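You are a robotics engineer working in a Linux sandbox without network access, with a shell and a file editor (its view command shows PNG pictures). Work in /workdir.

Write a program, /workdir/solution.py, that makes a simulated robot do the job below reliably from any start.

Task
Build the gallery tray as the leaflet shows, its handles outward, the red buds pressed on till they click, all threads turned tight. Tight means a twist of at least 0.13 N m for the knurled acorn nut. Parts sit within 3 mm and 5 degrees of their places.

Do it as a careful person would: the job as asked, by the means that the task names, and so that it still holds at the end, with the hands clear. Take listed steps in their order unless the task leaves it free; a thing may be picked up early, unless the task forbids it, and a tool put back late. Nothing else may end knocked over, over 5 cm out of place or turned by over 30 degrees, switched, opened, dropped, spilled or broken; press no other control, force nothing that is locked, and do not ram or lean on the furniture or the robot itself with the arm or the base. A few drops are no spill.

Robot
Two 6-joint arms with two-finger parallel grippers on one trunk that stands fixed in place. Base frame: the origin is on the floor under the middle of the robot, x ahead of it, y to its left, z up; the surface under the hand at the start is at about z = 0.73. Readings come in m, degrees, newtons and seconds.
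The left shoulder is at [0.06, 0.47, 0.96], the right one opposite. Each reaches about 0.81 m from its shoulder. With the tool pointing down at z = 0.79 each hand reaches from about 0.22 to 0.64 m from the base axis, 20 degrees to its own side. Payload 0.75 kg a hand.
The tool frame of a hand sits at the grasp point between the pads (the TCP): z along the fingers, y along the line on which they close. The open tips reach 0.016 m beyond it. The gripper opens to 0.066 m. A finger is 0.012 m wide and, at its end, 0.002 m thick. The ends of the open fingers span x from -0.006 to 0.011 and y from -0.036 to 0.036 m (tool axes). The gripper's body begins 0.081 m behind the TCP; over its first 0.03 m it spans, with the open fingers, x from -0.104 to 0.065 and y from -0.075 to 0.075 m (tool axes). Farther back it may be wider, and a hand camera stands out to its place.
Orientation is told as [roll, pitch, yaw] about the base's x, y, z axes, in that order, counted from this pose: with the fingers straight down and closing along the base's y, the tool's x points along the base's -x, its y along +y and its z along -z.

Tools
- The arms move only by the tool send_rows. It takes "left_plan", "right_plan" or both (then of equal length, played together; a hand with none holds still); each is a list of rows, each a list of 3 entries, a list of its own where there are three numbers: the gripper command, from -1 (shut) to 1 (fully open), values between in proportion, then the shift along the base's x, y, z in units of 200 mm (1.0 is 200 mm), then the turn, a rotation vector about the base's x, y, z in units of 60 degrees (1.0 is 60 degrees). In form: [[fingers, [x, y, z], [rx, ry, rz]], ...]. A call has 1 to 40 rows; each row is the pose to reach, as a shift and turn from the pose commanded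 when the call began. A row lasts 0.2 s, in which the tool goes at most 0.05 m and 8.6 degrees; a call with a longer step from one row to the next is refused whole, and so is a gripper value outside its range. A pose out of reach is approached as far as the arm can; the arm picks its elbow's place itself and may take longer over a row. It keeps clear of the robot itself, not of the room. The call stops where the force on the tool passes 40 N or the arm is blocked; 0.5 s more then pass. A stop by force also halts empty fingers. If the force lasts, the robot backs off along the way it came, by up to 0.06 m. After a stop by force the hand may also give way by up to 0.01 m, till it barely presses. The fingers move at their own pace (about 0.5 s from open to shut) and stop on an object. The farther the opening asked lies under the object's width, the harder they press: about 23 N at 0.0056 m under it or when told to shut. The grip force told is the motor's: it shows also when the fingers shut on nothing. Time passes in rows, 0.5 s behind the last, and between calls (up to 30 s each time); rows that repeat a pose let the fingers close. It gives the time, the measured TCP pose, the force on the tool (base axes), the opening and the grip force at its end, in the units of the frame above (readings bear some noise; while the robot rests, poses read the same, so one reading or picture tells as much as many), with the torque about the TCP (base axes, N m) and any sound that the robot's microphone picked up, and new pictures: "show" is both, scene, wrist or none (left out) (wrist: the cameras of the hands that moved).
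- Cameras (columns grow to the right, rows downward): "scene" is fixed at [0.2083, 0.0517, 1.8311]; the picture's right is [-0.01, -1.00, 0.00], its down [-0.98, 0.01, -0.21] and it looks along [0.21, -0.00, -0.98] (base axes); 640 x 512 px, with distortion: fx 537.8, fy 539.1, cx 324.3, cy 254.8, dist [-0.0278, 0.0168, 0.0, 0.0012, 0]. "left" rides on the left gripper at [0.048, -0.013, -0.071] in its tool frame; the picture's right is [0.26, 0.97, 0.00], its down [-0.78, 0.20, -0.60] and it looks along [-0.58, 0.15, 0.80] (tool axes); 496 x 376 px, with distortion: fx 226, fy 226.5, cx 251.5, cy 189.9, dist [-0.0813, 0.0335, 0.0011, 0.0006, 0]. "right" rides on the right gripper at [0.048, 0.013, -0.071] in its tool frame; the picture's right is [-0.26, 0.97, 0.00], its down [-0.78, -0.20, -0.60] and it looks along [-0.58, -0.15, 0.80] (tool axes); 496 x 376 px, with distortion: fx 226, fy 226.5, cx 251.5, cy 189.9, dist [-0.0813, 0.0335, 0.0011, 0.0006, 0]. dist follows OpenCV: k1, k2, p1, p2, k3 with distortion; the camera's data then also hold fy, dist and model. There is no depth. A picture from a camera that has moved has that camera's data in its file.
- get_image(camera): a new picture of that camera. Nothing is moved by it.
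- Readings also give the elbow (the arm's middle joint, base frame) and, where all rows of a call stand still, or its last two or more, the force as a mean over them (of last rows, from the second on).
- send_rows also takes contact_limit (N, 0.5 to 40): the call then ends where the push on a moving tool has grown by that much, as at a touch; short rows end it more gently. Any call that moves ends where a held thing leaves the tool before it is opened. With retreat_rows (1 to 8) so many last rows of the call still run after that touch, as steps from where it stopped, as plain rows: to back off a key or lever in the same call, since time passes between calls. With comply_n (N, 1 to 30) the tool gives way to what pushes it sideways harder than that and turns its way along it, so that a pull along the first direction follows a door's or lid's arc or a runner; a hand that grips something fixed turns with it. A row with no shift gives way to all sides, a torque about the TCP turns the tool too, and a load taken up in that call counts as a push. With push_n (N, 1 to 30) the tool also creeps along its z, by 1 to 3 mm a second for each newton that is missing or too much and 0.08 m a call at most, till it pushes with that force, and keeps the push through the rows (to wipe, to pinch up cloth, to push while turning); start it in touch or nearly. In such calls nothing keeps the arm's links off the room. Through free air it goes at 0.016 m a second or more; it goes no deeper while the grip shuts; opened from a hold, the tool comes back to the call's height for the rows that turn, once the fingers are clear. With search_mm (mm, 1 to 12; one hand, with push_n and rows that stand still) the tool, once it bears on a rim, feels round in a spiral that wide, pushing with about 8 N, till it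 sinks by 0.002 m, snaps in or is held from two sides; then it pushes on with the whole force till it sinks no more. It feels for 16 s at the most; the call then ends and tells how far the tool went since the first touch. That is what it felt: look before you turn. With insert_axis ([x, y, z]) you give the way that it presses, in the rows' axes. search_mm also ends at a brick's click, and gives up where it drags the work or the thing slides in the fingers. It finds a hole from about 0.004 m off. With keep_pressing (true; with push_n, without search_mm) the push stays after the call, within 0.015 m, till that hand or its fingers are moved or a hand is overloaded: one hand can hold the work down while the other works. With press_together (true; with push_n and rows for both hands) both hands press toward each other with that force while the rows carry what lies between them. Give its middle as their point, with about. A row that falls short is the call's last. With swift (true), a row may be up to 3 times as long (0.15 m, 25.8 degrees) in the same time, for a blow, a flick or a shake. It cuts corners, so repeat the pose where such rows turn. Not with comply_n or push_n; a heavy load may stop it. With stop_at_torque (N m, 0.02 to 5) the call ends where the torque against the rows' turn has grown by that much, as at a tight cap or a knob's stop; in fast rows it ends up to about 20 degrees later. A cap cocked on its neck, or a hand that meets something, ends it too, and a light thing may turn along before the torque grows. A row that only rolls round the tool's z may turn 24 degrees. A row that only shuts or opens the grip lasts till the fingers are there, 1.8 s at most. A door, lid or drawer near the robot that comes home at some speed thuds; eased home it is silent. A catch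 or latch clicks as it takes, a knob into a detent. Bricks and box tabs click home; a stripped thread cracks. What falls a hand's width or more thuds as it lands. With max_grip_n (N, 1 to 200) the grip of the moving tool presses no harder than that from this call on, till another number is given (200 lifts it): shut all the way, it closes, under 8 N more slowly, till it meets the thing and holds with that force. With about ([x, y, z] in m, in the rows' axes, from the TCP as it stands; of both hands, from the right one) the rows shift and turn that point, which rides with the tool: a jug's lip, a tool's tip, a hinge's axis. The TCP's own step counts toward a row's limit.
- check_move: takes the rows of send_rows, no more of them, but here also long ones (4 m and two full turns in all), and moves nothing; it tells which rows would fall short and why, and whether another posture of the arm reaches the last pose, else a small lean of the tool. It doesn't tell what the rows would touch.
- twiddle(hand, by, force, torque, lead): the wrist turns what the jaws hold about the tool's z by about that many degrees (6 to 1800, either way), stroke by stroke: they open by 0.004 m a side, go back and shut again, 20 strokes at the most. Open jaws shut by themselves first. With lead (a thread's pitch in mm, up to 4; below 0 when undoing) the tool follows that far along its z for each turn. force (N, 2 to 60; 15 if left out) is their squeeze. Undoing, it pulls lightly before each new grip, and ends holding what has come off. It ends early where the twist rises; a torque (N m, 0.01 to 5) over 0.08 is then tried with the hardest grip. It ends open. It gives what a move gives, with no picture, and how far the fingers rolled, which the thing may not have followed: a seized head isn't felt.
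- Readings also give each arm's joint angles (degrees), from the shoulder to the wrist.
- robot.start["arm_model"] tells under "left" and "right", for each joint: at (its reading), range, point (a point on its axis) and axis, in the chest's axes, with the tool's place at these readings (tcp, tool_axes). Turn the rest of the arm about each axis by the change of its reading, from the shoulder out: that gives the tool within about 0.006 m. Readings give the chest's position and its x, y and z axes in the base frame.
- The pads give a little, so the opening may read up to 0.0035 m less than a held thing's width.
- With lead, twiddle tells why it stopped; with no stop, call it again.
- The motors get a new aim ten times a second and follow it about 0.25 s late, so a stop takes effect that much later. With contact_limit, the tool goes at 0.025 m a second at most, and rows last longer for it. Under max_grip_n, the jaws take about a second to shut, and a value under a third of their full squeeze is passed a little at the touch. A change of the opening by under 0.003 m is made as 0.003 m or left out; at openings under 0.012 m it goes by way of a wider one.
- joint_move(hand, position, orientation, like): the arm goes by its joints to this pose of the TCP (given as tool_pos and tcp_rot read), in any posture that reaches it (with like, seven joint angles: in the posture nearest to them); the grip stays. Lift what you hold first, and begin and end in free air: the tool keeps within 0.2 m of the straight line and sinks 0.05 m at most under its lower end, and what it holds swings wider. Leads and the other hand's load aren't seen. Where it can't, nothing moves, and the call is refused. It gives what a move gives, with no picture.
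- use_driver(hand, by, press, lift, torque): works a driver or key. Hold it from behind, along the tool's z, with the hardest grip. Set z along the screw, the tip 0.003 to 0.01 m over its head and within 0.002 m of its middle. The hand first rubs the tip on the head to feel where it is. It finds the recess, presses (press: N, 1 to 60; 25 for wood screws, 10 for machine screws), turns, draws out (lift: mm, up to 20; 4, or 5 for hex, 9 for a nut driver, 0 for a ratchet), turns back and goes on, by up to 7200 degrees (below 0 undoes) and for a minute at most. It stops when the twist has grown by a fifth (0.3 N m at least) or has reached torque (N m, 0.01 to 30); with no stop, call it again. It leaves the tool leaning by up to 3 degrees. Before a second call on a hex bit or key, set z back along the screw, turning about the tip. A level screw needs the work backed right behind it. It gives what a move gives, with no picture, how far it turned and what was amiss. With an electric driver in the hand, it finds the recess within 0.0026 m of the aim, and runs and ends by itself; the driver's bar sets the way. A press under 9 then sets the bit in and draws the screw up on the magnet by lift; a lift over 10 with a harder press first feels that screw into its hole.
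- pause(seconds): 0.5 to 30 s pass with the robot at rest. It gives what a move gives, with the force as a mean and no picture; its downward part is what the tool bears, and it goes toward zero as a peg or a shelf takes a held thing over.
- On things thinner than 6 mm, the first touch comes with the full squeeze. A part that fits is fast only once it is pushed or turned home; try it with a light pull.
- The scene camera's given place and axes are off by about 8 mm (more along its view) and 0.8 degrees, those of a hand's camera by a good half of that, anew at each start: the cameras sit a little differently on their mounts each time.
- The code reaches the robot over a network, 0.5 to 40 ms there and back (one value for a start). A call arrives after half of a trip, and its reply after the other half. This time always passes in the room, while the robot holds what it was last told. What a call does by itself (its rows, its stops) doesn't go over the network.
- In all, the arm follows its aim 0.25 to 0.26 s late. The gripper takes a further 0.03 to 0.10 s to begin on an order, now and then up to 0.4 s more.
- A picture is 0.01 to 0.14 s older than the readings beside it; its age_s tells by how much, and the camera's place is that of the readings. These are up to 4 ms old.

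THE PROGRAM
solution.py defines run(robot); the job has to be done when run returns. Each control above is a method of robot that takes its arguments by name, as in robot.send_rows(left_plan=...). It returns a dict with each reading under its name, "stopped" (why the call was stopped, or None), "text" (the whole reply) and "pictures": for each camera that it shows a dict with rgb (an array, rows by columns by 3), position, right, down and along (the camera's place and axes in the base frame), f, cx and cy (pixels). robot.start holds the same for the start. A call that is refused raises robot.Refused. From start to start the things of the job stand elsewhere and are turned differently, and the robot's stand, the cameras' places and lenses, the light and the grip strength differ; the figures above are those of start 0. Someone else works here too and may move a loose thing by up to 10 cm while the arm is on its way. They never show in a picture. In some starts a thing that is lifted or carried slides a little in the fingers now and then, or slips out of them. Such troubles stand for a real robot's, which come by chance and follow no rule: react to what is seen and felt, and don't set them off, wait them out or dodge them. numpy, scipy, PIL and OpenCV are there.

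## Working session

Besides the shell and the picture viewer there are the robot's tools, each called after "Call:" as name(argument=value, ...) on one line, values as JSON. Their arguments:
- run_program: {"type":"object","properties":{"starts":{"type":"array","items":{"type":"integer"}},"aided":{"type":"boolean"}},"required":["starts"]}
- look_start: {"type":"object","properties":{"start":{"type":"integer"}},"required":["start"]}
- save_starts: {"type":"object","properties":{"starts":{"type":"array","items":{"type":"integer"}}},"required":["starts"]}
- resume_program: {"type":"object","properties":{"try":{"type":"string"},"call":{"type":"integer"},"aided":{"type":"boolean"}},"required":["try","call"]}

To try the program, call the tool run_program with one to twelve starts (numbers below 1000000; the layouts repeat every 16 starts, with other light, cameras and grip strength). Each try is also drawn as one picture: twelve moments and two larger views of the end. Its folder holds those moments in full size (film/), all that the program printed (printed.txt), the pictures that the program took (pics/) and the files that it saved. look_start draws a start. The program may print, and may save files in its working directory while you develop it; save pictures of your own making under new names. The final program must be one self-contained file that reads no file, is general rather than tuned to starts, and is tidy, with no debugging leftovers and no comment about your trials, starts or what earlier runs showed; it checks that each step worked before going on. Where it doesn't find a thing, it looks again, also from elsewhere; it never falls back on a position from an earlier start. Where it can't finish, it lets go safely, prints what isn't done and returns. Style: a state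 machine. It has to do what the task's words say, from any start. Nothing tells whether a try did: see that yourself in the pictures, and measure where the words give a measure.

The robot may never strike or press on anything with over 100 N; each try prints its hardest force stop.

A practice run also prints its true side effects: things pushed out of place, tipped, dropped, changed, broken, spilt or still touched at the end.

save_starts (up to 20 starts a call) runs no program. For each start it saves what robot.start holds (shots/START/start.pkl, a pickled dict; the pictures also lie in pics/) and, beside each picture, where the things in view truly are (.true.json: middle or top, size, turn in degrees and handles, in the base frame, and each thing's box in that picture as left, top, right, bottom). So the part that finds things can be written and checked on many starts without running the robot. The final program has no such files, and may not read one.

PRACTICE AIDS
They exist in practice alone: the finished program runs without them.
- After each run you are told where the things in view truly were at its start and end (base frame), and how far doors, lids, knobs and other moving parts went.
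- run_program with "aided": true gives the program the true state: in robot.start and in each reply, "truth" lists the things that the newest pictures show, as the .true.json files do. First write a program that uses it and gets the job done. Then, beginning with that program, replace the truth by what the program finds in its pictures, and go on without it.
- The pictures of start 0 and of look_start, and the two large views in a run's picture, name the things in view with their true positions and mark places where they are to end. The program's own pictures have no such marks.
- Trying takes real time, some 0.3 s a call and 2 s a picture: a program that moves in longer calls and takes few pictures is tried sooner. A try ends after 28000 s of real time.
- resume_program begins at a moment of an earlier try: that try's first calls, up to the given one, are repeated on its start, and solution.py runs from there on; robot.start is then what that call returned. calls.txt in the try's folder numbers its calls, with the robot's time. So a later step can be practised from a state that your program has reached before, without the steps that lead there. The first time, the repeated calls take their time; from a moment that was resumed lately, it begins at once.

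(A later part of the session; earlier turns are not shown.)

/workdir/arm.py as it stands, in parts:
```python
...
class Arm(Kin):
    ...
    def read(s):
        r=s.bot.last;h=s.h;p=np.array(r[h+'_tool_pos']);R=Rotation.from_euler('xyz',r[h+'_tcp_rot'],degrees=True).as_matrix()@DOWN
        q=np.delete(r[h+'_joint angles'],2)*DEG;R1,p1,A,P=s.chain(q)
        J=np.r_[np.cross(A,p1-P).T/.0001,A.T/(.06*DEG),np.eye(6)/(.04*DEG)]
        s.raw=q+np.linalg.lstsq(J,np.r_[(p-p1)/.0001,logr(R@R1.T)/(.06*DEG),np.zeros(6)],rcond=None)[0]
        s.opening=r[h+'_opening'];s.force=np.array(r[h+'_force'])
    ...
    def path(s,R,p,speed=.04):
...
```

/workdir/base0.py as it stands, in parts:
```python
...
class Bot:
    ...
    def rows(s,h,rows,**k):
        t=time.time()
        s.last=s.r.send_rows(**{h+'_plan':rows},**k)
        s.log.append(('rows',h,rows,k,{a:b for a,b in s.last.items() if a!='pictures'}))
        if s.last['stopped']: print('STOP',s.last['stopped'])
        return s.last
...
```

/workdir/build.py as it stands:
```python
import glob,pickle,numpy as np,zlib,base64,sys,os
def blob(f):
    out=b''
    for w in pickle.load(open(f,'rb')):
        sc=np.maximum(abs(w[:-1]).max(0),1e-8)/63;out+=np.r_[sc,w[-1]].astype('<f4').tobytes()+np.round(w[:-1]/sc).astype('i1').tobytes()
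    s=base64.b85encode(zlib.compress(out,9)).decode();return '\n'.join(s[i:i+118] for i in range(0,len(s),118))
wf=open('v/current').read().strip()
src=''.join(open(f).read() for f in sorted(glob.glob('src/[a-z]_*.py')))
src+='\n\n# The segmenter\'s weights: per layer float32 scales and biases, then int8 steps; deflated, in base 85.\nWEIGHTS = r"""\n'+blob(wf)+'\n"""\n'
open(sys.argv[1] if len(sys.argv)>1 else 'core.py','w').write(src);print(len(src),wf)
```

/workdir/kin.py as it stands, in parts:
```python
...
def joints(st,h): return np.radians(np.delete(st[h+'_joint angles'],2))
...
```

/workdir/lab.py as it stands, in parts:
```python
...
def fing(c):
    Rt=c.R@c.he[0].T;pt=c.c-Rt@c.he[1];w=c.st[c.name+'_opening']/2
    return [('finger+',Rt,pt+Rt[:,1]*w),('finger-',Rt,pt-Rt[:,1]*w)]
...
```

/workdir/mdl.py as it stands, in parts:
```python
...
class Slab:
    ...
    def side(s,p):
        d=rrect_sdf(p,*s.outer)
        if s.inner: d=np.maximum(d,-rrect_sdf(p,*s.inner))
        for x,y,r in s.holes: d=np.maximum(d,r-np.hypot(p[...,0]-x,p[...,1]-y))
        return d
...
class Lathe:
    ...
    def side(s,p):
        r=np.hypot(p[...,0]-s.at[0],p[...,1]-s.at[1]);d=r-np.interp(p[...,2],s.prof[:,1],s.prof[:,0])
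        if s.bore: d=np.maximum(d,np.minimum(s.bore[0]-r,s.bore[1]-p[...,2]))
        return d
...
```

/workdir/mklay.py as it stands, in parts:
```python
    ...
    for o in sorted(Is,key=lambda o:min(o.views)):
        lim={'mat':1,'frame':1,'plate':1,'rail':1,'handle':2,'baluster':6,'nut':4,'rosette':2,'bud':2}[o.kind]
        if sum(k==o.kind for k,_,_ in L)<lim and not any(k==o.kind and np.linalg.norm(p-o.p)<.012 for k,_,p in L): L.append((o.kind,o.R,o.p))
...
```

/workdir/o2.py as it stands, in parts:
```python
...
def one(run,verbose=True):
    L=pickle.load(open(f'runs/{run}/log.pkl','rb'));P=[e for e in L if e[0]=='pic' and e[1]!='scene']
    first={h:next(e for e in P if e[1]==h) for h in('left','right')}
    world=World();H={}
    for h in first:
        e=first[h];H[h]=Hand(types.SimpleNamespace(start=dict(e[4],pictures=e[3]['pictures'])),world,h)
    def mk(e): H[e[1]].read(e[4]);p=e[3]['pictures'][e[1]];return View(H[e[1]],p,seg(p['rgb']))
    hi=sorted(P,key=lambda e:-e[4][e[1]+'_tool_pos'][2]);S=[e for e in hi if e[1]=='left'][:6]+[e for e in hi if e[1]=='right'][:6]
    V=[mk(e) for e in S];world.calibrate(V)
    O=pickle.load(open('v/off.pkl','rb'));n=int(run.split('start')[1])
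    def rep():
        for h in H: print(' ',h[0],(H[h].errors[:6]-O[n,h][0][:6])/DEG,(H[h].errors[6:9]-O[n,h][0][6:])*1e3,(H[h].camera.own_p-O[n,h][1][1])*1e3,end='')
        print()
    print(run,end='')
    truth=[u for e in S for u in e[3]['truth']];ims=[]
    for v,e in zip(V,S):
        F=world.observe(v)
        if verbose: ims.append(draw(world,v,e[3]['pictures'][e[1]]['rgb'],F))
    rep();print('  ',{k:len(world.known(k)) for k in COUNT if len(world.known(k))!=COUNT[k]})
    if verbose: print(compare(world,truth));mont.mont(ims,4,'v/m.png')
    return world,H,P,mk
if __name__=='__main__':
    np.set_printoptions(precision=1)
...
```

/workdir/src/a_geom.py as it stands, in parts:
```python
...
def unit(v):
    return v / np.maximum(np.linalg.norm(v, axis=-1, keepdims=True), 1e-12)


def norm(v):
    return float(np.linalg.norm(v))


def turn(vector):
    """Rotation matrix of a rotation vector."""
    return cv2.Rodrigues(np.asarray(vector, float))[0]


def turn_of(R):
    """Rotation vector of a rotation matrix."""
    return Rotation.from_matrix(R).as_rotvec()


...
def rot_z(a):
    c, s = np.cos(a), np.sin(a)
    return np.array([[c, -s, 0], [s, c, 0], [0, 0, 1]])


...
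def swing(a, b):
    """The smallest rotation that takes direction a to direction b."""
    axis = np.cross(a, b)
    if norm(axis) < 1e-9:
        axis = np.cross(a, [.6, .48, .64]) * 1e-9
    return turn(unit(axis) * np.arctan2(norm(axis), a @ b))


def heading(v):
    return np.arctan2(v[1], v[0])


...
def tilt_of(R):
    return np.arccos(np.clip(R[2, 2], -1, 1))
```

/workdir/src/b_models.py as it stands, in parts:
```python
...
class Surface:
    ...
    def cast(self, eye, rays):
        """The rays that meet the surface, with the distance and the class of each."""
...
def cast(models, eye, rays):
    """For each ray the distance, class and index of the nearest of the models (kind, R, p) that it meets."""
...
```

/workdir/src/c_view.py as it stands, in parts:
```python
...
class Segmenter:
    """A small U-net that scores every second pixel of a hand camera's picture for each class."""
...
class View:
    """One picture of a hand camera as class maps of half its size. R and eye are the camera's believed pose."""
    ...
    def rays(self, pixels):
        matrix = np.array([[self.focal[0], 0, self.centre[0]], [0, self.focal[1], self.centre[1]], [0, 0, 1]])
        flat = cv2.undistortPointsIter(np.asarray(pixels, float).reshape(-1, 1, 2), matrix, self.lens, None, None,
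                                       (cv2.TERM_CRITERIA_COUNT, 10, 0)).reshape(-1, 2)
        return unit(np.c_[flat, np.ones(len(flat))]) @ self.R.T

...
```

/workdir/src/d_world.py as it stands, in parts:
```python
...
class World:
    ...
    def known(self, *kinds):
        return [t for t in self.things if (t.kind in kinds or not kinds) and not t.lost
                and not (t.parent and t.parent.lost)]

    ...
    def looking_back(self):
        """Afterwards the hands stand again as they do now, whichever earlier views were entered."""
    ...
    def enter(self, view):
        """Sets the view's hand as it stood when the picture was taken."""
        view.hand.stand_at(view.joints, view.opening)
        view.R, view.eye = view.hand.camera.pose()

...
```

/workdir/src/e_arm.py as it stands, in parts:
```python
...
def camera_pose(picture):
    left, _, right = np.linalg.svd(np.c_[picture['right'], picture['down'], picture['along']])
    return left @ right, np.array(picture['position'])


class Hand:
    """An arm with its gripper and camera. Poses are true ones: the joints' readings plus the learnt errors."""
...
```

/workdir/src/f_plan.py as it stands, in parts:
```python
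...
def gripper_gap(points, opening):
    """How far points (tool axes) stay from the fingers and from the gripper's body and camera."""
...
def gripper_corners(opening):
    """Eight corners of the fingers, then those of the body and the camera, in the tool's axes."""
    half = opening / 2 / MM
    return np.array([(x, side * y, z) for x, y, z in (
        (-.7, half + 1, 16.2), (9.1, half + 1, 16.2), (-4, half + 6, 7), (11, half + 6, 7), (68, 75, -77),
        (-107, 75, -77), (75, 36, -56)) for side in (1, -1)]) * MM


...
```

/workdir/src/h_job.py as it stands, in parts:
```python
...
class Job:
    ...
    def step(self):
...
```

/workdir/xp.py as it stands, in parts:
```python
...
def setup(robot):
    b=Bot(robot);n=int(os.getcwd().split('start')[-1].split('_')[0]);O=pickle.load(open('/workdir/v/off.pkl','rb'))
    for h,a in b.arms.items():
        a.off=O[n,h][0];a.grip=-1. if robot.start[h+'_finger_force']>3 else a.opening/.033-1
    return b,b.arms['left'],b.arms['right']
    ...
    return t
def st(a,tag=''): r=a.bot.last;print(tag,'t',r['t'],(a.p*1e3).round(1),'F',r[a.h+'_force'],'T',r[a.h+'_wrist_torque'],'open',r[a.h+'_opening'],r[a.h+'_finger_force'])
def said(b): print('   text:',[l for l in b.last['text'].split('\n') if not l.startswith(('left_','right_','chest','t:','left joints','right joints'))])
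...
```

```bash
cd /workdir && cat > dev.py <<'E'
"""development harness around core.Job: trace, snapshots for labelling, checkpoints"""
import os,sys,pickle,time,traceback,json,io,copy
os.environ['OMP_NUM_THREADS']=os.environ['OPENBLAS_NUM_THREADS']='1'
sys.path.insert(0,'/workdir')
import numpy as np,cv2,core
from core import *
np.set_printoptions(linewidth=200,suppress=True,precision=1)
NAME={'frame':'frame','plate':'plate','rail':'rail','handle':'handle','baluster':'balu','nut':'knur','rosette':'rose','bud':'enam'}
class Halt(BaseException): pass
class Proxy:
    def __init__(s,robot,cfg): s.r,s.start,s.Refused,s.n,s.t,s.truth,s.cfg,s.depth=robot,robot.start,robot.Refused,0,robot.start.get('t',0),[],cfg,0;s.f=open('trace.txt','w',buffering=1);s.t0=s.t;s.rows=[]
    def log(s,*a): print(f'{s.n:4d} {s.t:6.1f}','  '*s.depth+' '.join(str(x) for x in a),file=s.f)
    def send_rows(s,**k):
        if s.t-s.t0>s.cfg.get('seconds',1e9): raise Halt('time')
        s.n+=1;r=s.r.send_rows(**k);s.t=r['t'];h='left' if 'left_plan' in k else 'right';s.last=r
        s.rows.append((s.n,k,{a:b for a,b in r.items() if a not in('pictures','truth','text')}))
        if r['stopped'] or 'heard' in r['text']: s.log('!!',r['stopped'],[l for l in r['text'].split('\n') if 'heard' in l])
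        return r
    def get_image(s,**k):
        s.n+=1;r=s.r.get_image(**k);s.truth=r.get('truth',[]);s.pic=r['pictures'][k['camera']];return r
def versus(t,truth):
    c=t.p+t.R@((CLOUDS[t.kind].min(0)+CLOUDS[t.kind].max(0))/2);L=[u for u in truth if NAME.get(t.kind,'?') in u['name']]
    if L:
        u=min(L,key=lambda u:norm(u['centre']-c));d=(c-u['centre'])*1e3
        if norm(d)<40: return f"{t.kind}{np.round(d,1)}t{tilt_of(t.R)/DEG:.0f}/{u['tilt']:.0f}"
    return f'{t.kind}?{np.round(c*1e3)}t{tilt_of(t.R)/DEG:.0f}'
def short(a):
    if isinstance(a,Thing): return f'{a.kind}@{np.round(a.p*1e3).astype(int)}'
    if isinstance(a,Hand): return a.side
    if isinstance(a,Seat): return f'seat-{a.kind}{np.round(a.p[:2]*1e3).astype(int)}'
    if isinstance(a,(list,tuple)): return '['+','.join(filter(None,map(short,a)))+']'
    if isinstance(a,np.ndarray): return str(np.round(a*1e3,1)) if a.shape==(3,) else ''
    if isinstance(a,float): return '%.4g'%a
    return str(a) if isinstance(a,(int,str,bool,np.bool_)) else ''
PX=None
def wrap(cls,name,after=None):
    f=getattr(cls,name,None)
    if f is None or hasattr(f,'orig'): return
    def g(self,*a,**k):
        if not after: PX.log(name,short(a))
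        PX.depth+=not after
        try: r=f(self,*a,**k)
        except Setback as e:
            if not getattr(e,'told',0): PX.log('SETBACK',e);e.told=1
            raise
        finally: PX.depth-=not after
        if after: after(self,a,k,r)
        elif isinstance(r,(bool,np.bool_)): PX.log(name,'->',r)
        return r
    g.orig=f;setattr(cls,name,g)
def after_go(h,a,k,r):
    R,p=a[-1][:2];F=np.array(PX.last[h.side+'_force'])
    PX.log('go',h.side[0],len(a),short(p),'miss',short(h.p-p),np.round(turn_of(h.R@R.T)/DEG,1),'T'*k.get('touching',0),'op%.1f'%(h.opening*1e3),'Fz%.0f'%F[2],'q',np.round(h.joints/DEG).astype(int))
def after_view(w,a,k,v):
    v.n,v.truth=PX.n,PX.truth
    if PX.cfg.get('snap',1): os.makedirs('snap',exist_ok=True);cv2.imwrite(f'snap/{v.n:04d}.png',PX.pic['rgb'][...,::-1])
def after_in(w,a,k,fits):
    v=a[0];W=w.world;Ts=[W.mat]+W.known()+v.hand.fingers
    key=[t for t in fits if t.parent is v.hand and t.kind in COUNT or t.kind in('frame','plate','rail')]
    PX.log('look',v.hand.side[0],v.n,' '.join(f'{t.kind[:4]}{"*"*(t.parent is v.hand)}:{f.share:.2f}/{f.size:.0f}'+('' if f.taken else 'X')+(f'/s{f.strain:.0f}' if f.strain>15 else '') for t,f in fits.items() if t in key or not f.taken and f.size>15),'|',' '.join(versus(t,v.truth) for t in key if t.parent in W.hands or t.kind=='frame') if v.truth else '')
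    if PX.cfg.get('snap',1):
        d=dict(n=v.n,side=v.hand.side,focal=v.focal,centre=v.centre,lens=v.lens,R=v.R,eye=v.eye,opening=v.opening,joints=v.joints,he=(v.hand.camera.own_R,v.hand.camera.own_p),state=JOB.state,truth=v.truth,errors=v.hand.errors.copy())
        with W.looking_back():
            W.enter(v);d['R'],d['eye']=v.R,v.eye
            d['things']=[dict(id=id(t),kind=t.kind,R=t.R,p=t.p,parent=None if not t.parent else getattr(t.parent,'side','frame'),fit=(fits[t].share,fits[t].size,fits[t].taken,fits[t].present) if t in fits else None) for t in Ts]
        pickle.dump(d,open(f'snap/{v.n:04d}.pkl','wb'))
def checkpoint(job):
    w=job.worker;keep=w.robot,w.segmenter,w.views;w.robot=w.segmenter=w.left.robot=w.right.robot=None;w.views=[]
    os.makedirs('ck',exist_ok=True);pickle.dump((job,getattr(PX.r,'dump',lambda:None)()),open(f'ck/{PX.n:04d}.pkl','wb'))
    w.robot,w.segmenter,w.views=keep;w.left.robot=w.right.robot=w.robot
def run(robot,cfg=None):
    global PX,JOB
    cfg=cfg or json.load(open('/workdir/cfg.json'));PX=Proxy(robot,cfg);t0=time.time();c0=time.process_time()
    for n in 'survey search find post_watcher grasp pick let_go put_down transfer drag inspect mount attach free_hands lower'.split()+cfg.get('wrap',[]): wrap(Worker,n)
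    for n in 'engage slip_on feel_in push_home'.split(): wrap(Fitting,n)
    for n in 'tighten press_on_top leave'.split(): wrap(Job,n)
    wrap(Hand,'go',after_go);wrap(Worker,'take_view',after_view);wrap(Worker,'take_in',after_in)
    wrap(Hand,'work_fingers',lambda h,a,k,r:PX.log('fingers',short(a),'-> %.1f'%(h.opening*1e3)))
    wrap(Hand,'wiggle',lambda h,a,k,r:PX.log('wiggle','miss',short(h.p-a[1])))
    wrap(Hand,'roll',lambda h,a,k,r:PX.log('roll %.0f'%(a[0]/DEG),'q6 %.0f twist %.3f op %.1f'%(h.joints[5]/DEG,h.twist,h.opening*1e3),short(h.p)))
    wrap(World,'forget',lambda w,a,k,r:PX.log('forget',short(a)));wrap(World,'add',lambda w,a,k,r:PX.log('add',short(r),'t%.0f'%(tilt_of(r.R)/DEG)))
    if cfg.get('resume'):
        JOB=pickle.load(open(cfg['resume'],'rb'))[0];w=JOB.worker;w.robot=w.left.robot=w.right.robot=PX;w.segmenter=core.Segmenter();PX.n=int(cfg['resume'][-8:-4])
        if cfg.get('patch'): exec(cfg['patch'],dict(globals(),job=JOB))
    else: JOB=Job(PX)
    job=JOB;step=Job.step;S=[];rec=Job.recover;nset=[0]
    def mystep(self):
        if self.state in cfg.get('until',[]): raise Halt('until')
        if nset[0]>=cfg.get('setbacks',99): raise Halt('setbacks')
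        checkpoint(self);PX.log('=====',self.state);S.append(f'{self.state[:4]}@{PX.n}');step(self)
    def myrec(self): nset[0]+=1;print(f'  (call {PX.n})');rec(self)
    Job.step,Job.recover=mystep,myrec
    try: job.run()
    except Halt as e: print('HALT',e);checkpoint(job)
    except Exception: traceback.print_exc(file=sys.stdout);PX.log(traceback.format_exc())
    finally: Job.step,Job.recover=step,rec
    pickle.dump(PX.rows,open('rows.pkl','wb'))
    if cfg.get('steps',1): print(' '.join(S))
    print(f'state {job.state} calls {PX.n} sim {PX.t:.0f}s real {time.time()-t0:.0f}s cpu {time.process_time()-c0:.0f}s setbacks {nset[0]}')
    return job
E
cat > mock.py <<'E'
"""kinematic stand-in for the simulator"""
import dev,core,sys,os,pickle,types
from dev import *
from scipy.spatial import cKDTree
MOUNT={s:(camera_pose(dict(right=[.26*g,.97,0],down=[-.78,.2*g,-.6],along=[-.58,.15*g,.8],position=[0,0,0]))[0],np.array([.048,-.013*g,-.071])) for s,g in(('left',1),('right',-1))}
class Seg:
    def __call__(s,rgb):
        L=rgb[...,0];o=np.zeros((188,248,23),'f4')
        for c in np.unique(L): o[...,c]=9*cv2.GaussianBlur(cv2.resize((L==c).astype('f4'),(248,188),interpolation=cv2.INTER_AREA),(0,0),.4)
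        return o-np.arange(23,dtype='f4')*1e-4
core.Segmenter=Seg
class Obj:
    def __init__(s,kind,R,p): s.kind,s.R,s.p,s.by,s.on,s.turned,s.snap=kind,R,p,None,None,0,False
    def cloud(s): return CLOUDS[s.kind]@s.R.T+s.p
class Arm:
    chain,inverse=Hand.chain,Hand.inverse
class Mock:
    Refused=type('Refused',(Exception,),{})
    def __init__(s,n,seed=0):
        s.rng=np.random.default_rng(seed);O=pickle.load(open('/workdir/v/off.pkl','rb'));s.T=[Obj(*x) for x in pickle.load(open('/workdir/v/lay.pkl','rb'))[n]];s.A={};s.t=0;s.told=set();s.heard=''
        for h,g in(('left',-1),('right',1)):
            a=s.A[h]=Arm();a.side,a.sign,a.shoulder=h,g,np.array([.06,-g*.47,.96]);a.off,a.he=O[16+(n+seed)%16,h];a.cmd=DOWN,np.array([.35,-g*.16,1.]);a.q=a.inverse(*a.cmd);a.op=.066;a.held=None;a.tw=0
        s.start=dict(s.reply(),pictures={h:s.picture(h) for h in s.A})
    def dump(s): return s.T,s.A,s.t
    def true(s,a): R,p=a.chain(a.q+a.off[:6])[:2];return R,p+a.off[6:]
    def reply(s,stop=None):
        r=dict(t=s.t,stopped=stop,text=s.heard);s.heard=''
        for h,a in s.A.items():
            R,p=a.chain(a.q)[:2];r.update({h+'_tool_pos':p.round(4),h+'_tcp_rot':Rotation.from_matrix(R@DOWN).as_euler('xyz',degrees=True).round(1),h+'_force':[0,0,0],h+'_wrist_torque':-R[:,2]*a.tw,h+'_opening':a.op,h+'_joint angles':np.insert(a.q/DEG,2,0).round(1)})
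        return r
    def picture(s,h):
        a=s.A[h];R,p=a.chain(a.q)[:2];Rc,pc=R@MOUNT[h][0],p+R@MOUNT[h][1];pic=dict(position=pc,right=Rc[:,0],down=Rc[:,1],along=Rc[:,2],f=226.,fy=226.5,cx=251.5,cy=189.9,dist=np.array([-.0813,.0335,.0011,.0006,0]))
        if not hasattr(s,'rays'):
            v=types.SimpleNamespace(focal=[226,226.5],centre=[251.5,189.9],lens=pic['dist'],R=np.eye(3));y,x=np.mgrid[:376,:496];s.rays=View.rays(v,np.c_[x.ravel(),y.ravel()])
        R,p=s.true(a);M=[(o.kind,o.R,o.p) for o in s.T]+[('finger+',R,p+R[:,1]*a.op/2),('finger-',R,p-R[:,1]*a.op/2)]
        L=cast(M,p+R@a.he[1],s.rays@(R@a.he[0]).T)[1].reshape(376,496).astype('u1');return dict(pic,rgb=np.dstack([L,L*11,L*50]))
    def get_image(s,camera):
        s.t+=.3;return dict(pictures={camera:s.picture(camera)},truth=[dict(name=NAME[o.kind],centre=o.p+o.R@((CLOUDS[o.kind].min(0)+CLOUDS[o.kind].max(0))/2),tilt=tilt_of(o.R)/DEG) for o in s.T[1:]])
    def get(s,k): return next(o for o in s.T if o.kind==k)
    def say(s,key,*a):
        if key not in s.told: s.told.add(key);dev.PX.log('MOCK',*a);print('  MOCK',dev.PX.n,*a)
    def floor(s,p): m=s.T[0];return np.where((abs((p-m.p)@m.R)[...,:2]<BOARD).all(-1),.74,.73)
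    def stack(s,k):
        return 22+sum({'plate':2.2,'baluster':29.9,'rail':8,'handle':8,'rosette':8}.get(o.kind,0) for o in s.T if o.on is not None and k in o.on and not o.by)
    def studs(s,o):
        F=s.get('frame');H={'plate':STUDS,'rail':STUDS,'handle':[(0,45),(0,-45)]}.get(o.kind,[(0,0)]);H=np.c_[H,np.zeros(len(H))]*MM
        if o.kind in('baluster','rosette') and o.R[2,2]<0: H[:,2]=HEIGHT[o.kind]
        h=(H@o.R.T+o.p-F.p)@F.R/MM;d=np.linalg.norm(h[:,None,:2]-np.array(STUDS),axis=2);return d.argmin(1),d.min(1),h[:,2]
    def block(s,a):
        """how far the held thing must be raised"""
        o=a.held
        if o.kind!='frame':
            k,d,z=s.studs(o);top=np.where(k<4,78,75.6)
            if o.on is None and d.max()<(8 if o.kind in RADIUS else 12):
                if (z>top-.1).all(): return 0
                if d.max()>1.1: return (top-z).max()*MM
                o.on=set(k);dev.PX.log('MOCK on',d.round(2))
            if o.on is not None:
                if (z>top+1).all(): o.on=None;return 0
                low=max(s.stack(j) for j in k)
                if o.kind=='nut': low=76-min(o.turned/360,6)
                if o.kind=='bud' and not o.snap:
                    if z[0]<top[0]-14: o.snap=True;s.heard='heard: snap'
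                    else: low=top[0]-3
                return max((low-z).max(),0)*MM
        c=o.cloud();return max((s.floor(c)-c[:,2]).max()-.0005,0)
    def carry(s,a):
        o=a.held;R,p=s.true(a);old=o.R,o.p;o.R,o.p=R@o.own[0],p+R@o.own[1]
        if o.kind in DROOP and o.droop<DROOP[o.kind]:
            pad=p+R@TIP;want=np.clip((pad[2]-o.z0)/.15,0,DROOP[o.kind])
            if want>o.droop: S=turn(unit(np.cross(UP,o.p-pad))*(want-o.droop));o.droop=want;o.R,o.p=S@o.R,pad+S@(o.p-pad);o.own=R.T@o.R,(o.p-p)@R
    def fingers(s,a,g):
        want=(g+1)/2*.066;R,p=s.true(a)
        if a.held and want>a.op:
            o=a.held;a.held=o.by=None;F=s.get('frame')
            if o.on is not None:
                k,d,z=s.studs(o);on=o.on;o.on=None;low=max(s.stack(j) for j in k);o.on=on
                if o.kind in('nut','bud'): low=z[0]
                if z.min()-low>6: s.say((id(o),'fall'),o.kind,'slides down',z.min()-low)
                if o.kind in RADIUS: o.R,o.p=F.R,F.p+F.R@[*STUDS[k[0]],low]*MM
                else: o.R=F.R if F.R[:,0]@o.R[:,0]>0 else F.R@rot_z(np.pi);o.p=F.p+F.R@[*np.mean([STUDS[j] for j in k],0),low]*MM
            elif not o.pinned:
                c=o.cloud();gap=(c[:,2]-s.floor(c)).min();mid=o.p+o.R[:,2]*HEIGHT.get(o.kind,0)/2;t=tilt_of(o.R)/DEG
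                if gap>.006: s.say((id(o),'drop',dev.PX.n),o.kind,'DROPPED',gap)
                if o.kind in RADIUS and 35<t<145: z=unit(o.R[:,2]*[1,1,0]);o.R=swing(o.R[:,2],z)@o.R;o.p=np.r_[mid[:2],s.floor(mid)+RADIUS[o.kind]]-z*HEIGHT[o.kind]/2
                elif o.kind in RADIUS: o.R,o.p=np.eye(3),np.r_[mid[:2],s.floor(mid)]
                else: o.R=rot_z(heading(o.R[:,0]));o.p=np.r_[o.p[:2],s.floor(o.p)]
        if not a.held and want<a.op:
            for o in s.T[1:][::-1]:
                c=(o.cloud()-p)@R
                if o.kind=='plate': c=np.concatenate([c+z*MM*o.R[:,2]@R for z in(0,4,8)])
                c=c[(abs(c[:,0]-.004)<.008)&(abs(c[:,2]-.003)<.013)&(abs(c[:,1])<a.op/2)]
                if len(c) and np.ptp(c[:,1])>max(want,.0015):
                    a.held,o.by,a.op=o,a.side,np.ptp(c[:,1])-.0003*(o.kind!='plate');o.pinned=o.on is not None;o.droop,o.z0=0,(p+R@TIP)[2]
                    if not o.pinned: o.p=o.p-R[:,1]*(c[:,1].min()+c[:,1].max())/2
                    o.own=R.T@o.R,(o.p-p)@R;return
        if not a.held: a.op=want
    def send_rows(s,stop_at_torque=None,**k):
        (h,rows),=k.items();a=s.A[h[:-5]];R0,p0=a.cmd;stop=None
        if not 1<=len(rows)<=40: raise s.Refused('rows')
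        P=[a.cmd]+[(turn(np.array(r[2])*60*DEG)@R0,p0+np.array(r[1])*.2) for r in rows]
        for (Ra,pa),(Rb,pb) in zip(P,P[1:]):
            w=turn_of(Ra.T@Rb)
            if norm(pa-pb)>.05 or norm(w)>(24 if norm(w[:2])<1e-3 and norm(pa-pb)<1e-5 else 8.6)*DEG: raise s.Refused(f'step {norm(pa-pb)} {w/DEG}')
        for r,(R,p) in zip(rows,P[1:]):
            s.t+=.2;a.cmd=R,p;s.fingers(a,r[0]);q=a.inverse(R,p);q[5]+=2*np.pi*np.round((a.q[5]-q[5])/2/np.pi)
            if np.isnan(q).any() or (q<LOWEST-11*DEG).any() or (q>HIGHEST+2.5*DEG).any(): s.say(('lim',dev.PX.n),'joint limit',q/DEG)
            if abs(q-a.q).max()>30*DEG: s.say(('jump',dev.PX.n),'joint jump',(q-a.q)/DEG,a.q/DEG)
            play=np.array([.31,max(1.85*np.hypot(*(p-a.shoulder)[:2])-.26,.25),.36,.25,.05,.35])*DEG*.9;q=q+np.array([0,.5,.3,0,.2,0])*DEG;old=s.true(a);q6=a.q[5];a.q=np.clip(a.q,q-play,q+play);o=a.held;a.tw=.1*np.sign(q6-a.q[5])
            if o and o.kind=='nut' and o.on is not None:
                o.turned+=(q6-a.q[5])/DEG;a.tw+=np.clip((o.turned-2160)*.009,0,.27)
                if o.pinned: F=s.get('frame');o.p=o.p+UP*((76-min(o.turned/360,6))*MM+F.p[2]-o.p[2])
                if stop_at_torque and a.tw>.1+stop_at_torque: stop='torque';a.cmd=a.chain(a.q)[:2];break
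            if o and o.pinned and o.kind=='plate':
                R1,p1=s.true(a);S=rot_z(turn_of(R1@old[0].T)[2])
                for x in(o,s.get('frame')): x.R,x.p=S@x.R,(p1+S@(x.p-old[1]))*[1,1,0]+x.p[2]*UP
            elif o and not o.pinned:
                s.carry(a);up=s.block(a)
                if up>0: R1,p1=a.chain(a.q)[:2];q6=a.q[5];a.q=a.inverse(R1,p1+up*UP);a.q[5]=q6;s.carry(a)
            R1,p1=s.true(a);C=gripper_corners(a.op)@R1.T+p1
            if (C[:,2]-s.floor(C)).min()<-.002: s.say(('floor',dev.PX.n),'hand in floor',(C[:,2]-s.floor(C)).min())
            b=s.A['left' if a.side=='right' else 'right'];R2,p2=s.true(b)
            if norm(p1-R1[:,2]*.1-p2+R2[:,2]*.1)<.2: s.say(('arms',dev.PX.n),'hands close',norm(p1-R1[:,2]*.1-p2+R2[:,2]*.1))
            for x in s.T[1:]:
                if x is o or norm(x.p-p1)>.35: continue
                c=x.cloud();g=gripper_gap((c-p1)@R1,a.op)
                if g<-.001 and not(o and o.on is not None and x.kind=='frame' and g>-.003): s.say(('hit',id(x),dev.PX.n),a.side,'hits',x.kind,round(g*1e3,1))
                if x.kind=='bud' and x.on is not None and not x.snap and g<-.004: x.snap=True;s.heard='heard: snap'
                if o and o.on is None and x.kind!='frame' and norm(x.p-o.p)<.3 and cKDTree(c).query(o.cloud(),distance_upper_bound=.0008)[0].min()<1: s.say(('hit2',id(x),dev.PX.n),o.kind,'touches',x.kind)
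        s.t+=.5;return s.reply(stop)
if __name__=='__main__':
    cfg=json.loads(os.environ.get('CFG','{}'));cfg.setdefault('snap',0);cfg.setdefault('setbacks',6)
    for a in sys.argv[1:]:
        n=int(a);os.makedirs(f'/workdir/mk/{n}',exist_ok=True);os.chdir(f'/workdir/mk/{n}');print('#',n,flush=True);m=Mock(n%16+16,n//32)
        if cfg.get('resume'): m.T,m.A,m.t=pickle.load(open(cfg['resume'],'rb'))[1]
        else: os.system('rm -rf ck snap')
        dev.run(m,cfg);print([o.kind for o in m.T[2:] if o.on is None or o.kind=='nut' and o.turned<2175 or o.kind=='bud' and not o.snap],flush=True)
E
python build.py && time python mock.py 16; head -c 6000 mk/16/trace.txt
```

```text
414670 v/w1.pkl
# 16
  MOCK 116 left hits plate -1.1
Setback in step "draw": the fingers did not close on the plate.
  (call 126)
Setback in step "draw": the fingers did not close on the plate.
  (call 134)
Setback in step "draw": the fingers did not close on the plate.
  (call 142)
Setback in step "draw": the fingers did not close on the plate.
  (call 150)
Setback in step "draw": the fingers did not close on the plate.
  (call 158)
Setback in step "draw": the fingers did not close on the plate.
  (call 166)
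HALT setbacks
surv@0 make@65 make@78 make@90 plat@90 draw@119 draw@128 draw@136 draw@144 draw@152 draw@160
state draw calls 168 sim 255s real 18s cpu 17s setbacks 6
['baluster', 'baluster', 'baluster', 'baluster', 'baluster', 'baluster', 'rail', 'handle', 'handle', 'rosette', 'rosette', 'nut', 'nut', 'nut', 'bud', 'bud', 'nut']
   0    0.0 ===== survey
   0    0.0 survey []
   1    2.9   go l 1 [310. 460. 950.] miss [-2.6  0.2 -3.7] [0. 1. 0.]  op66.0 Fz0 q [  2 -16 129   0  68   2]
   2    4.8   go r 1 [450. -60. 960.] miss [-1.3 -1.2 -7.5] [-0.8  0.7  0. ]  op66.0 Fz0 q [49 33 64 -8 68 26]
   4    6.8   go r 1 [320. -20. 920.] miss [-0.3 -0.2 -0.3] [-0.   0.1 -0.1]  op66.0 Fz0 q [60 36 64  0 81 40]
   6    9.2   go r 1 [ 430. -180.  930.] miss [ 0.2 -0.2  1. ] [ 0.1 -0.1 -0.1]  op66.0 Fz0 q [38 25 80  0 75 43]
   8   13.0   go r 1 [ 500. -200.  930.] miss [ 0.1  0.3 -0.7] [0.  0.1 0.1]  op66.0 Fz0 q [ 32  35  64   0  82 -49]
  10   16.4   go r 1 [ 330. -320.  930.] miss [-0.4  0.1  0.2] [ 0.1  0.  -0.1]  op66.0 Fz0 q [ 29  -4 120   0  64  24]
  12   19.8   go r 1 [ 470. -320.  950.] miss [ 0.3 -0.  -0.2] [-0.  0. -0.]  op66.0 Fz0 q [24 17 88 -8 74 91]
  14   23.0   go r 1 [ 310. -380.  950.] miss [-0.2  0.  -0.1] [-0.  -0.   0.1]  op66.0 Fz0 q [ 20 -13 126   0  67  20]
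  15   26.1   go l 1 [450. 140. 960.] miss [-0.  -0.5 -0.3] [ 0. -0.  0.]  op66.0 Fz0 q [42 20 83 -6 59 20]
  17   28.1   go l 1 [320. 100. 920.] miss [-0.4  0.2 -0.3] [0.  0.1 0. ]  op66.0 Fz0 q [55 22 87  0 71 35]
  19   30.5   go l 1 [430. 260. 930.] miss [0.2 0.2 0.8] [-0.1 -0.1  0.1]  op66.0 Fz0 q [30 17 93  0 70 35]
  21   34.3   go l 1 [500. 280. 930.] miss [ 0.1 -0.4 -0.5] [-0.   0.1 -0.1]  op66.0 Fz0 q [ 23  27  77   0  76 -57]
  23   37.7   go l 1 [330. 400. 930.] miss [-0.4 -0.1  0. ] [-0.1  0.   0.1]  op66.0 Fz0 q [ 15  -9 126   0  63  10]
  25   41.1   go l 1 [470. 400. 950.] miss [ 0.4  0.  -0.1] [-0. -0.  0.]  op66.0 Fz0 q [13 13 95 -8 71 81]
  26   41.1   add plate@[542 342 740] t0
  26   41.1   add rail@[ 539 -249  740] t0
  26   41.1   add frame@[539  48 740] t0
  26   41.1   add handle@[ 371 -288  740] t0
  26   41.1   add handle@[371 384 740] t0
  26   41.1   look r 3 plat:0.96/94 rail:0.89/395 fram:0.99/533 | frame[-0.2  2.3  0.2]t0/0
  26   41.1   add baluster@[270 183 738] t90
  26   41.1   add baluster@[335  82 740] t0
  26   41.1   add baluster@[403 177 740] t0
  26   41.1   add baluster@[349 187 740] t1
  26   41.1   add nut@[ 305 -134  748] t85
  26   41.1   add nut@[274 -35 739] t87
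  26   41.1   add nut@[ 380 -239  749] t89
  26   41.1   forget [nut@[274 -35 739]]
  26   41.1   add nut@[291  -7 739] t90
  26   41.1   add rosette@[329 138 740] t0
  26   41.1   add rosette@[391 -93 740] t0
  26   41.1   add bud@[335   9 750] t118
  26   41.1   add bud@[370   6 748] t92
  26   41.1   look r 5 plat:0.92/128 rail:0.96/253 fram:0.99/518 | frame[-0.2  2.3  0.2]t0/0
  26   41.1   look r 7 rail:0.96/435 fram:0.99/324 | frame[-0.2  2.3  0.2]t0/0
  26   41.1   look r 9 rail:1.00/423 fram:0.99/464 | frame[-0.2  2.2  0.2]t0/0
  26   41.1   look r 11 rail:1.00/404 fram:0.99/188 | frame[-0.2  2.2  0.2]t0/0
  26   41.1   look r 13 rail:1.00/292 | 
  26   41.1   look l 16 plat:1.00/195 rail:0.98/159 fram:0.99/563 | frame[-0.2  2.2  0.2]t0/0
  26   41.1   add baluster@[427 285 740] t1
  26   41.1   forget [nut@[291  -7 739]]
  26   41.1   add nut@[273 -34 739] t88
  26   41.1   look l 18 plat:0.92/126 rail:0.97/176 fram:0.99/514 | frame[-0.2  2.3  0.2]t0/0
  26   41.1   add baluster@[349 457 740] t0
  26   41.1   look l 20 plat:1.00/351 fram:0.94/386 | frame[-0.2  2.3  0.2]t0/0
  26   41.1   look l 22 plat:1.00/289 fram:0.99/473 | frame[-0.2  2.3  0.2]t0/0
  26   41.1   look l 24 plat:0.99/328 fram:0.98/216 | frame[-0.2  2.3  0.2]t0/0
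  26   41.1   look l 26 plat:0.99/223 | 
  26   41.1 search [[474.3  47.5 740. ]]
  27   44.1   go l 1 [532.8  89.4 881.5] miss [-0.6 -0.7 -0.4] [-0.   0.1 -0. ]  op66.0 Fz0 q [ 32  45  59  23  60 133]
  28   44.1   forget [nut@[273 -34 739]]
  28   44.1   add nut@[292  -7 740] t88
  28   44.1   look l 28 plat:0.99/311 fram:1.00/664 | frame[-0.1  2.3  0.2]t0/0
  29   45.9   go l 1 [570.3 167.  881.5] miss [0.3 0.8 1.2] [ 0.  -0.1  0.1]  op66.0 Fz0 q [ 24  40  67  21  54 140]
  30   45.9   look l 30 plat:1.00/405 fram:1.00/542 | frame[-0.1  2.3  0.2]t0/0
  31   51.7   go l 1 [520.2  -5.1 854.5] miss [-0.5 -0.5 -1.5] [ 0.1  0.  -0.1]  op66.0 Fz0 q [ 48  49  61 -16  37  34]
  32   51.7   look l 32 rail:0.96/295 fram:1.00/504 | frame[-0.1  2.3  0.2]t0/0
  33   55.1   go l 1 [268.1  57.9 889.8] miss [-0.3  0.1  0.9] [-0.1  0.1  0. ]  op66.0 Fz0 q [56 28 83 16 74 71]
  34   55.1   forget [nut@[291  -7 739]]
  34   55.1   add nut@[274 -35 739] t88
  34   55.1   look l 34 plat:0.96/147 rail:1.00/63 fram:0.99/672 | frame[-0.1  2.3  0.2]t0/0
  35   57.3   go l 1 [287.6 238.1 889.8] miss [ 0.4  0.4 -0.2] [ 0.  -0.1 -0. ]  op66.0 Fz0 q [ 39   9 114  12  68  38]
  36   57.3   look l 36 plat:0.97/331 fram:0.97/492 | frame[-0.1  2.3  0.2]t0/0
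  37   59.9   go l 1 [310. 460. 950.] miss [ 0.  -0.1 -0. ] [-0.  0.  0.]  op66.0 Fz0 q [  1 -15 128   4  69   4]
  38   64.8   go r 1 [ 651.5 -173.2  882.7] miss [-0.3  0.6 -0.7] [0.1 0.1 0. ]  op66.0 Fz0 q [ 24  55  38  10  63 156]
  39   64.8   look r 39 rail:0.95/616 fram:0.95/459 | frame[-0.1  2.3  0.2]t0/0
  40   68.8   go r 1 [ 262.1 -168.7  890.7] miss [-0.  -0.2  0.5] [ 0.  -0.   0.1]  op66.0 Fz0 q [ 50   8 115  14  56  87]
  41   68.8   look r 41 rail:1.00/451 fram:1.00/7 | frame[-0.1  2.3  0.2]t0/0
  42   71.4   go r 1 [ 310. -380.  950.] miss [ 0.1 -0.4 -0.1] [-0.1 -0.  -0. ]  op66.0 Fz0 q [ 20 -14 127   0  67  20]
  43   73.7   go l 1 [524.  381.4 889.8] miss [ 0.1 -0.5 -0.3] [-0.1  0.1 -0. ]  op66.0 Fz0 q [ 5 34 74 14 81 52]
  44   73.7   look l 44 plat:1.00/374 | 
  45   76.3   go l 1 [310. 460. 950.] miss [-0.4  0.5 -0.1] [ 0.1 -0.  -0. ]  op66.0 Fz0 q [  1 -15 128   4  69   4]
  46   80.8   go r 1 [ 660.3 -302.3  882.7] miss [ 0.2 -0.1 -0.7] [ 0.1  0.1 -0.1]  op66.0 Fz0 q [ 10  50  49  21  66 124]
  47   80.8   look r 47 rail:0.99/689 fram:1.00/117 | frame[-0.1  2.3  0.2]t0/0
  48   85.6   go r 1 [ 310. -380.  950.] miss [-0.3  0.   0.2] [-0.  -0.   0.1]  op66.0 Fz0 q [ 20 -14 127   0  66  20]
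  49   90.5   go l 1 [640.5 399.4 889.8] miss [ 0.2 -0.8 -0.5] [-0.1  
real	0m18.070s
user	0m17.662s
sys	0m0.337s
```

```bash
cd /workdir && sed -n '/^  65/,/^ 128/p' mk/16/trace.txt | cut -c1-190; python -c "
import pickle,numpy as np
L=pickle.load(open('v/lay.pkl','rb'))
for n in L:
    S=[(k,p+R[:,2]*.012) for k,R,p in L[n] if k in('nut','bud','baluster','rosette')]
    print(n,[(a[0],b[0],a[1].round(3)) for i,a in enumerate(S) for b in S[:i] if np.linalg.norm(a[1]-b[1])<.022])
"
```

```text
  65  121.6   look r 65 rail:0.99/370 | 
  65  121.6 search -> False
  65  121.6 ===== make_room
  65  121.6 transfer [[handle@[372 383 740]]]
  65  121.6   pick [handle@[372 383 740],[left,right],False]
  65  121.6     grasp [handle@[372 383 740],[left,right]]
  66  126.8       go r 1 [ 310. -380.  950.] miss [-0.3 -0.1  0.2] [-0.1 -0.1  0.1]  op66.0 Fz0 q [ 20 -14 127   0  67  20]
  67  129.5       go l 2 [376.1 383.4 799.9] miss [-0.1  0.1 -0.2] [0.  0.1 0. ]  op25.5 Fz0 q [ 14  16 124   4  41  17]
  68  129.5       look l 68 plat:0.98/504 | 
  69  131.5       go l 1 [376.  383.4 761.6] miss [ 0. -0. -0.] [ 0.  -0.1 -0. ]  op25.5 Fz0 q [ 14  23 125   4  34  17]
  70  132.4       go l 1 [376.  383.4 757.6] miss [-0.2 -0.3 -0.1] [-0.   0.   0.1] T op25.5 Fz0 q [ 14  23 125   4  33  17]
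  71  133.1       fingers [] -> 18.9
  71  133.1   put_down [left]
  72  138.4     go l 3 [365.9 302.5 779.6] miss [0.1 0.2 0. ] [0.  0.  0.1]  op18.9 Fz0 q [ 27  22 120   4  39 105]
  73  138.4     look l 73 plat:0.99/292 hand*:0.92/256 | handle[-0.3  2.2 -0. ]t1/1
  74  140.0     go l 1 [365.9 302.5 761.9] miss [ 0.1  0.  -0. ] [-0.  0.  0.]  op18.9 Fz0 q [ 27  25 121   4  36 106]
  75  141.3     go l 1 [365.9 302.5 755.9] miss [0.1 0.1 1.5] [-0. -0.  0.] T op18.9 Fz0 q [ 27  25 121   4  35 106]
  75  141.3     let_go [left,0.01,0.035]
  76  142.0       fingers [0.02891] -> 28.9
  77  143.5       go l 1 [365.8 302.7 790.9] miss [ 0.6 -0.2  0.6] [-0.  -0.1  0. ]  op28.9 Fz0 q [ 27  20 120   4  41 106]
  78  143.5     look l 78 plat:1.00/295 | 
  78  143.5 ===== make_room
  78  143.5 transfer [[baluster@[427 285 740]]]
  78  143.5   pick [baluster@[427 285 740],[left,right],False]
  78  143.5     grasp [baluster@[427 285 740],[left,right]]
  79  148.5       go l 3 [428.7 284.9 798.8] miss [-0.4  0.7 -0.8] [0.1 0.1 0. ]  op30.0 Fz0 q [ 30  24 113 -14  36  62]
  80  148.5       look l 80 plat:0.99/486 fram:0.98/163 | frame[-0.2  2.2  0.2]t0/0
  81  150.3       go l 1 [431.4 285.7 797.9] miss [ 0.4 -0.3  0.4] [-0.1 -0.1 -0. ]  op30.0 Fz0 q [ 25  28 103   4  50  43]
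  82  151.8       go l 1 [431.4 285.7 770. ] miss [-0.5  0.1 -0.3] [ 0.   0.1 -0. ]  op30.0 Fz0 q [ 25  32 104   4  46  43]
  83  152.7       go l 1 [431.4 285.7 766. ] miss [-0.1 -0.  -0. ] [-0.  0.  0.] T op30.0 Fz0 q [ 25  32 104   4  45  43]
  84  153.4       fingers [] -> 17.0
  84  153.4   put_down [left]
  85  157.3     go l 3 [375.6 405.5 788. ] miss [0.1 0.2 0.1] [ 0.1 -0.   0. ]  op17.0 Fz0 q [ 10  18 126   4  39  28]
  86  157.3     look l 86 plat:1.00/413 balu*:0.95/86 | baluster[-0.2  2.3 -0. ]t1/0
  87  158.9     go l 1 [375.8 405.6 769.8] miss [ 0.6 -0.1  0.3] [-0.  -0.1 -0. ]  op17.0 Fz0 q [ 10  21 125   5  36  28]
  88  160.4     go l 1 [375.8 405.6 763.8] miss [-0.2  0.1  1.5] [ 0.1  0.  -0. ] T op17.0 Fz0 q [ 10  22 125   5  35  28]
  88  160.4     let_go [left,0.01,0.035]
  89  161.1       fingers [0.02696] -> 27.0
  90  162.6       go l 1 [375.6 405.7 798.7] miss [ 0.1 -0.1  0.2] [-0. -0. -0.]  op27.0 Fz0 q [ 10  16 125   5  41  28]
  90  162.6 ===== make_room
  90  162.6 ===== plate
  90  162.6 find [plate]
  90  162.6 find [plate]
  90  162.6 pick [plate@[540 340 740],[left],True]
  90  162.6   grasp [plate@[540 340 740],[left]]
  91  167.5     go l 3 [448.3 344.5 784.4] miss [-0.8 -0.2 -0.7] [0.  0.1 0.1]  op14.0 Fz0 q [ 16  29 105   4  47 110]
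  92  167.5     look l 92 plat:1.00/316 | 
  93  169.1     go l 1 [448.3 344.5 763.4] miss [ 0.   0.1 -0.1] [-0. -0. -0.]  op14.0 Fz0 q [ 16  32 105   4  44 110]
  94  170.4     go l 1 [448.3 344.5 757.9] miss [-0.   0.1  0. ] [ 0.  0. -0.] T op14.0 Fz0 q [ 16  33 105   4  43 110]
  95  171.1     fingers [] -> 2.2
  96  173.2   go l 1 [444.1 344.6 807.4] miss [ 0.1 -0.4  0.7] [-0.1 -0.1  0. ]  op2.2 Fz0 q [ 19  19 119  -8  29 123]
  97  173.2   look l 97 plat*:1.00/290 | plate[-0.2  2.2 -0. ]t0/0
  97  173.2 post_watcher [[539.8  47.2 800. ]]
  98  177.4   go r 1 [ 535.2 -151.5  984. ] miss [ 0.2  0.2 -0.4] [ 0. -0.  0.]  op66.0 Fz0 q [ 22  33  64  37  70 -76]
  98  177.4 mount [[seat-plate[0 0]],[right]]
  98  177.4   engage []
  99  182.9     go l 3 [443.8  51.7 862.8] miss [-0.1  0.2 -1.2] [ 0.1  0.  -0. ]  op2.2 Fz0 q [ 50  43  64 -10  65 149]
 100  182.9     look l 100 plat*:1.00/289 | plate[-0.3  2.2  0.2]t0/0
 101  182.9     look r 101 plat:0.98/379 fram:0.95/178 | plate[-0.3  2.2  0.3]t0/0 frame[-0.2  2.2  0.2]t0/0
 102  184.6     go l 1 [443.8  51.7 854.6] miss [-0.   0.   0.1] [-0.  0.  0.]  op2.2 Fz0 q [ 50  43  65 -10  64 149]
 103  184.6     look l 103 plat*:1.00/291 | plate[-0.2  2.2  0.3]t0/0
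 104  184.6     look r 104 plat:0.98/383 fram:0.96/161 | plate[-0.2  2.1  0.4]t0/0 frame[-0.2  2.3  0.2]t0/0
 105  186.3     go l 1 [443.8  51.8 846.5] miss [ 0.1  0.  -0. ] [ 0. -0.  0.]  op2.2 Fz0 q [ 50  44  65 -10  63 150]
 106  186.3     look l 106 plat*:1.00/288 | plate[-0.2  2.2  0.3]t0/0
 107  186.3     look r 107 plat:0.98/390 fram:0.96/140 | plate[-0.2  2.2  0.3]t0/0 frame[-0.1  2.3  0.2]t0/0
 108  187.8     go l 1 [443.8  51.7 841.5] miss [-0.2 -0.1 -0. ] [-0.   0.1  0. ]  op2.2 Fz0 q [ 50  44  66 -10  62 150]
 109  187.8     look l 109 plat*:1.00/289 | plate[-0.2  2.2  0.3]t0/0
 110  187.8     look r 110 plat:0.98/389 fram:0.96/126 | plate[-0.2  2.2  0.3]t0/0 frame[-0.1  2.3  0.2]t0/0
 110  187.8     slip_on [0]
 111  189.3       go l 1 [443.8  51.7 838.1] miss [ 0.   0.1 -0. ] [0. 0. 0.]  op2.2 Fz0 q [ 50  44  66 -10  62 150]
 112  189.3       MOCK on [0.1 0.1 0.1 0.1 0.1 0.1]
 112  191.2       go l 1 [443.8  51.7 825.6] miss [-0.  0.  0.] [-0.  0.  0.] T op2.2 Fz0 q [ 50  45  66 -10  60 150]
 113  191.2       look l 113 fram:1.00/26 plat*:1.00/282 | frame[-0.1  2.2  0.2]t0/0 plate[-0.2  2.2  0.4]t0/0
 114  191.2       look r 114 plat:1.00/365 fram:0.96/114 | plate[-0.2  2.2  0.3]t0/0 frame[-0.1  2.2  0.2]t0/0
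 114  191.2     slip_on -> True
 114  191.2   engage -> True
 114  191.2 push_home []
 115  194.7   go l 2 [443.8  51.7 776.5] miss [-0.  -0.5  2.4] [-0.2  0.   0.1] T op2.2 Fz0 q [ 50  50  68 -11  55 152]
 115  194.7 let_go [left,0.006,0.06]
 116  194.7   MOCK left hits plate -1.1
 116  195.4   fingers [0.008154] -> 8.2
 117  197.1   go l 1 [443.8  51.1 836.9] miss [ 0.3 -0.6  1.6] [-0.2 -0.1 -0. ]  op8.2 Fz0 q [ 50  44  66 -10  62 150]
 118  197.1 look l 118 plat:0.99/316 fram:1.00/154 | frame[-0.1  2.2  0.2]t0/0
 119  197.1 look r 119 plat:1.00/259 fram:1.00/133 | frame[-0.1  2.2  0.2]t0/0
 119  197.1 attach [plate@[540  47 762],seat-plate[0 0]]
 119  197.1 ===== draw
 119  197.1 drag [plate@[540  47 762],[515.4 344.7 740. ]]
 119  197.1   grasp [plate@[540  47 762],[left]]
 120  201.6     go r 1 [ 310. -380.  950.] miss [-0.2 -0.5  0.2] [-0.  -0.  -0.1]  op66.0 Fz0 q [ 20 -14 127   0  67  20]
 121  206.9     go l 3 [544.1 182.9 806.1] miss [-0.6  0.5 -1.8] [0.1 0.2 0. ]  op16.0 Fz0 q [24 49 64 19 63 21]
 122  206.9     look l 122 plat:0.99/238 fram:1.00/131 | frame[-0.1  2.2  0.2]t0/0
 123  208.5     go l 1 [544.1 183.  785.2] miss [ 0.  -0.1 -0. ] [-0. -0. -0.]  op16.0 Fz0 q [24 51 64 20 61 21]
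 124  209.8     go l 1 [544.1 183.  779.7] miss [0.3 0.1 0.1] [ 0.1 -0.1 -0.1] T op16.0 Fz0 q [24 51 64 20 60 20]
 125  210.5     fingers [] -> 6.7
 126  211.2     fingers [0.016] -> 16.0
 126  211.2     SETBACK the fingers did not close on the plate
 126  211.2 free_hands []
 126  211.2   let_go [left,0.007,0.07]
 127  211.9     fingers [0.023] -> 23.0
 128  213.8     go l 1 [544.4 183.  849.8] miss [ 0.6 -0.   1.7] [-0.  -0.2  0.1]  op23.0 Fz0 q [24 45 61 19 69 23]
16 [('nut', 'nut', array([ 0.283, -0.029,  0.739]))]
17 []
18 []
19 []
20 []
21 []
22 []
23 []
24 []
25 []
26 []
27 []
28 []
29 []
30 []
31 []
```

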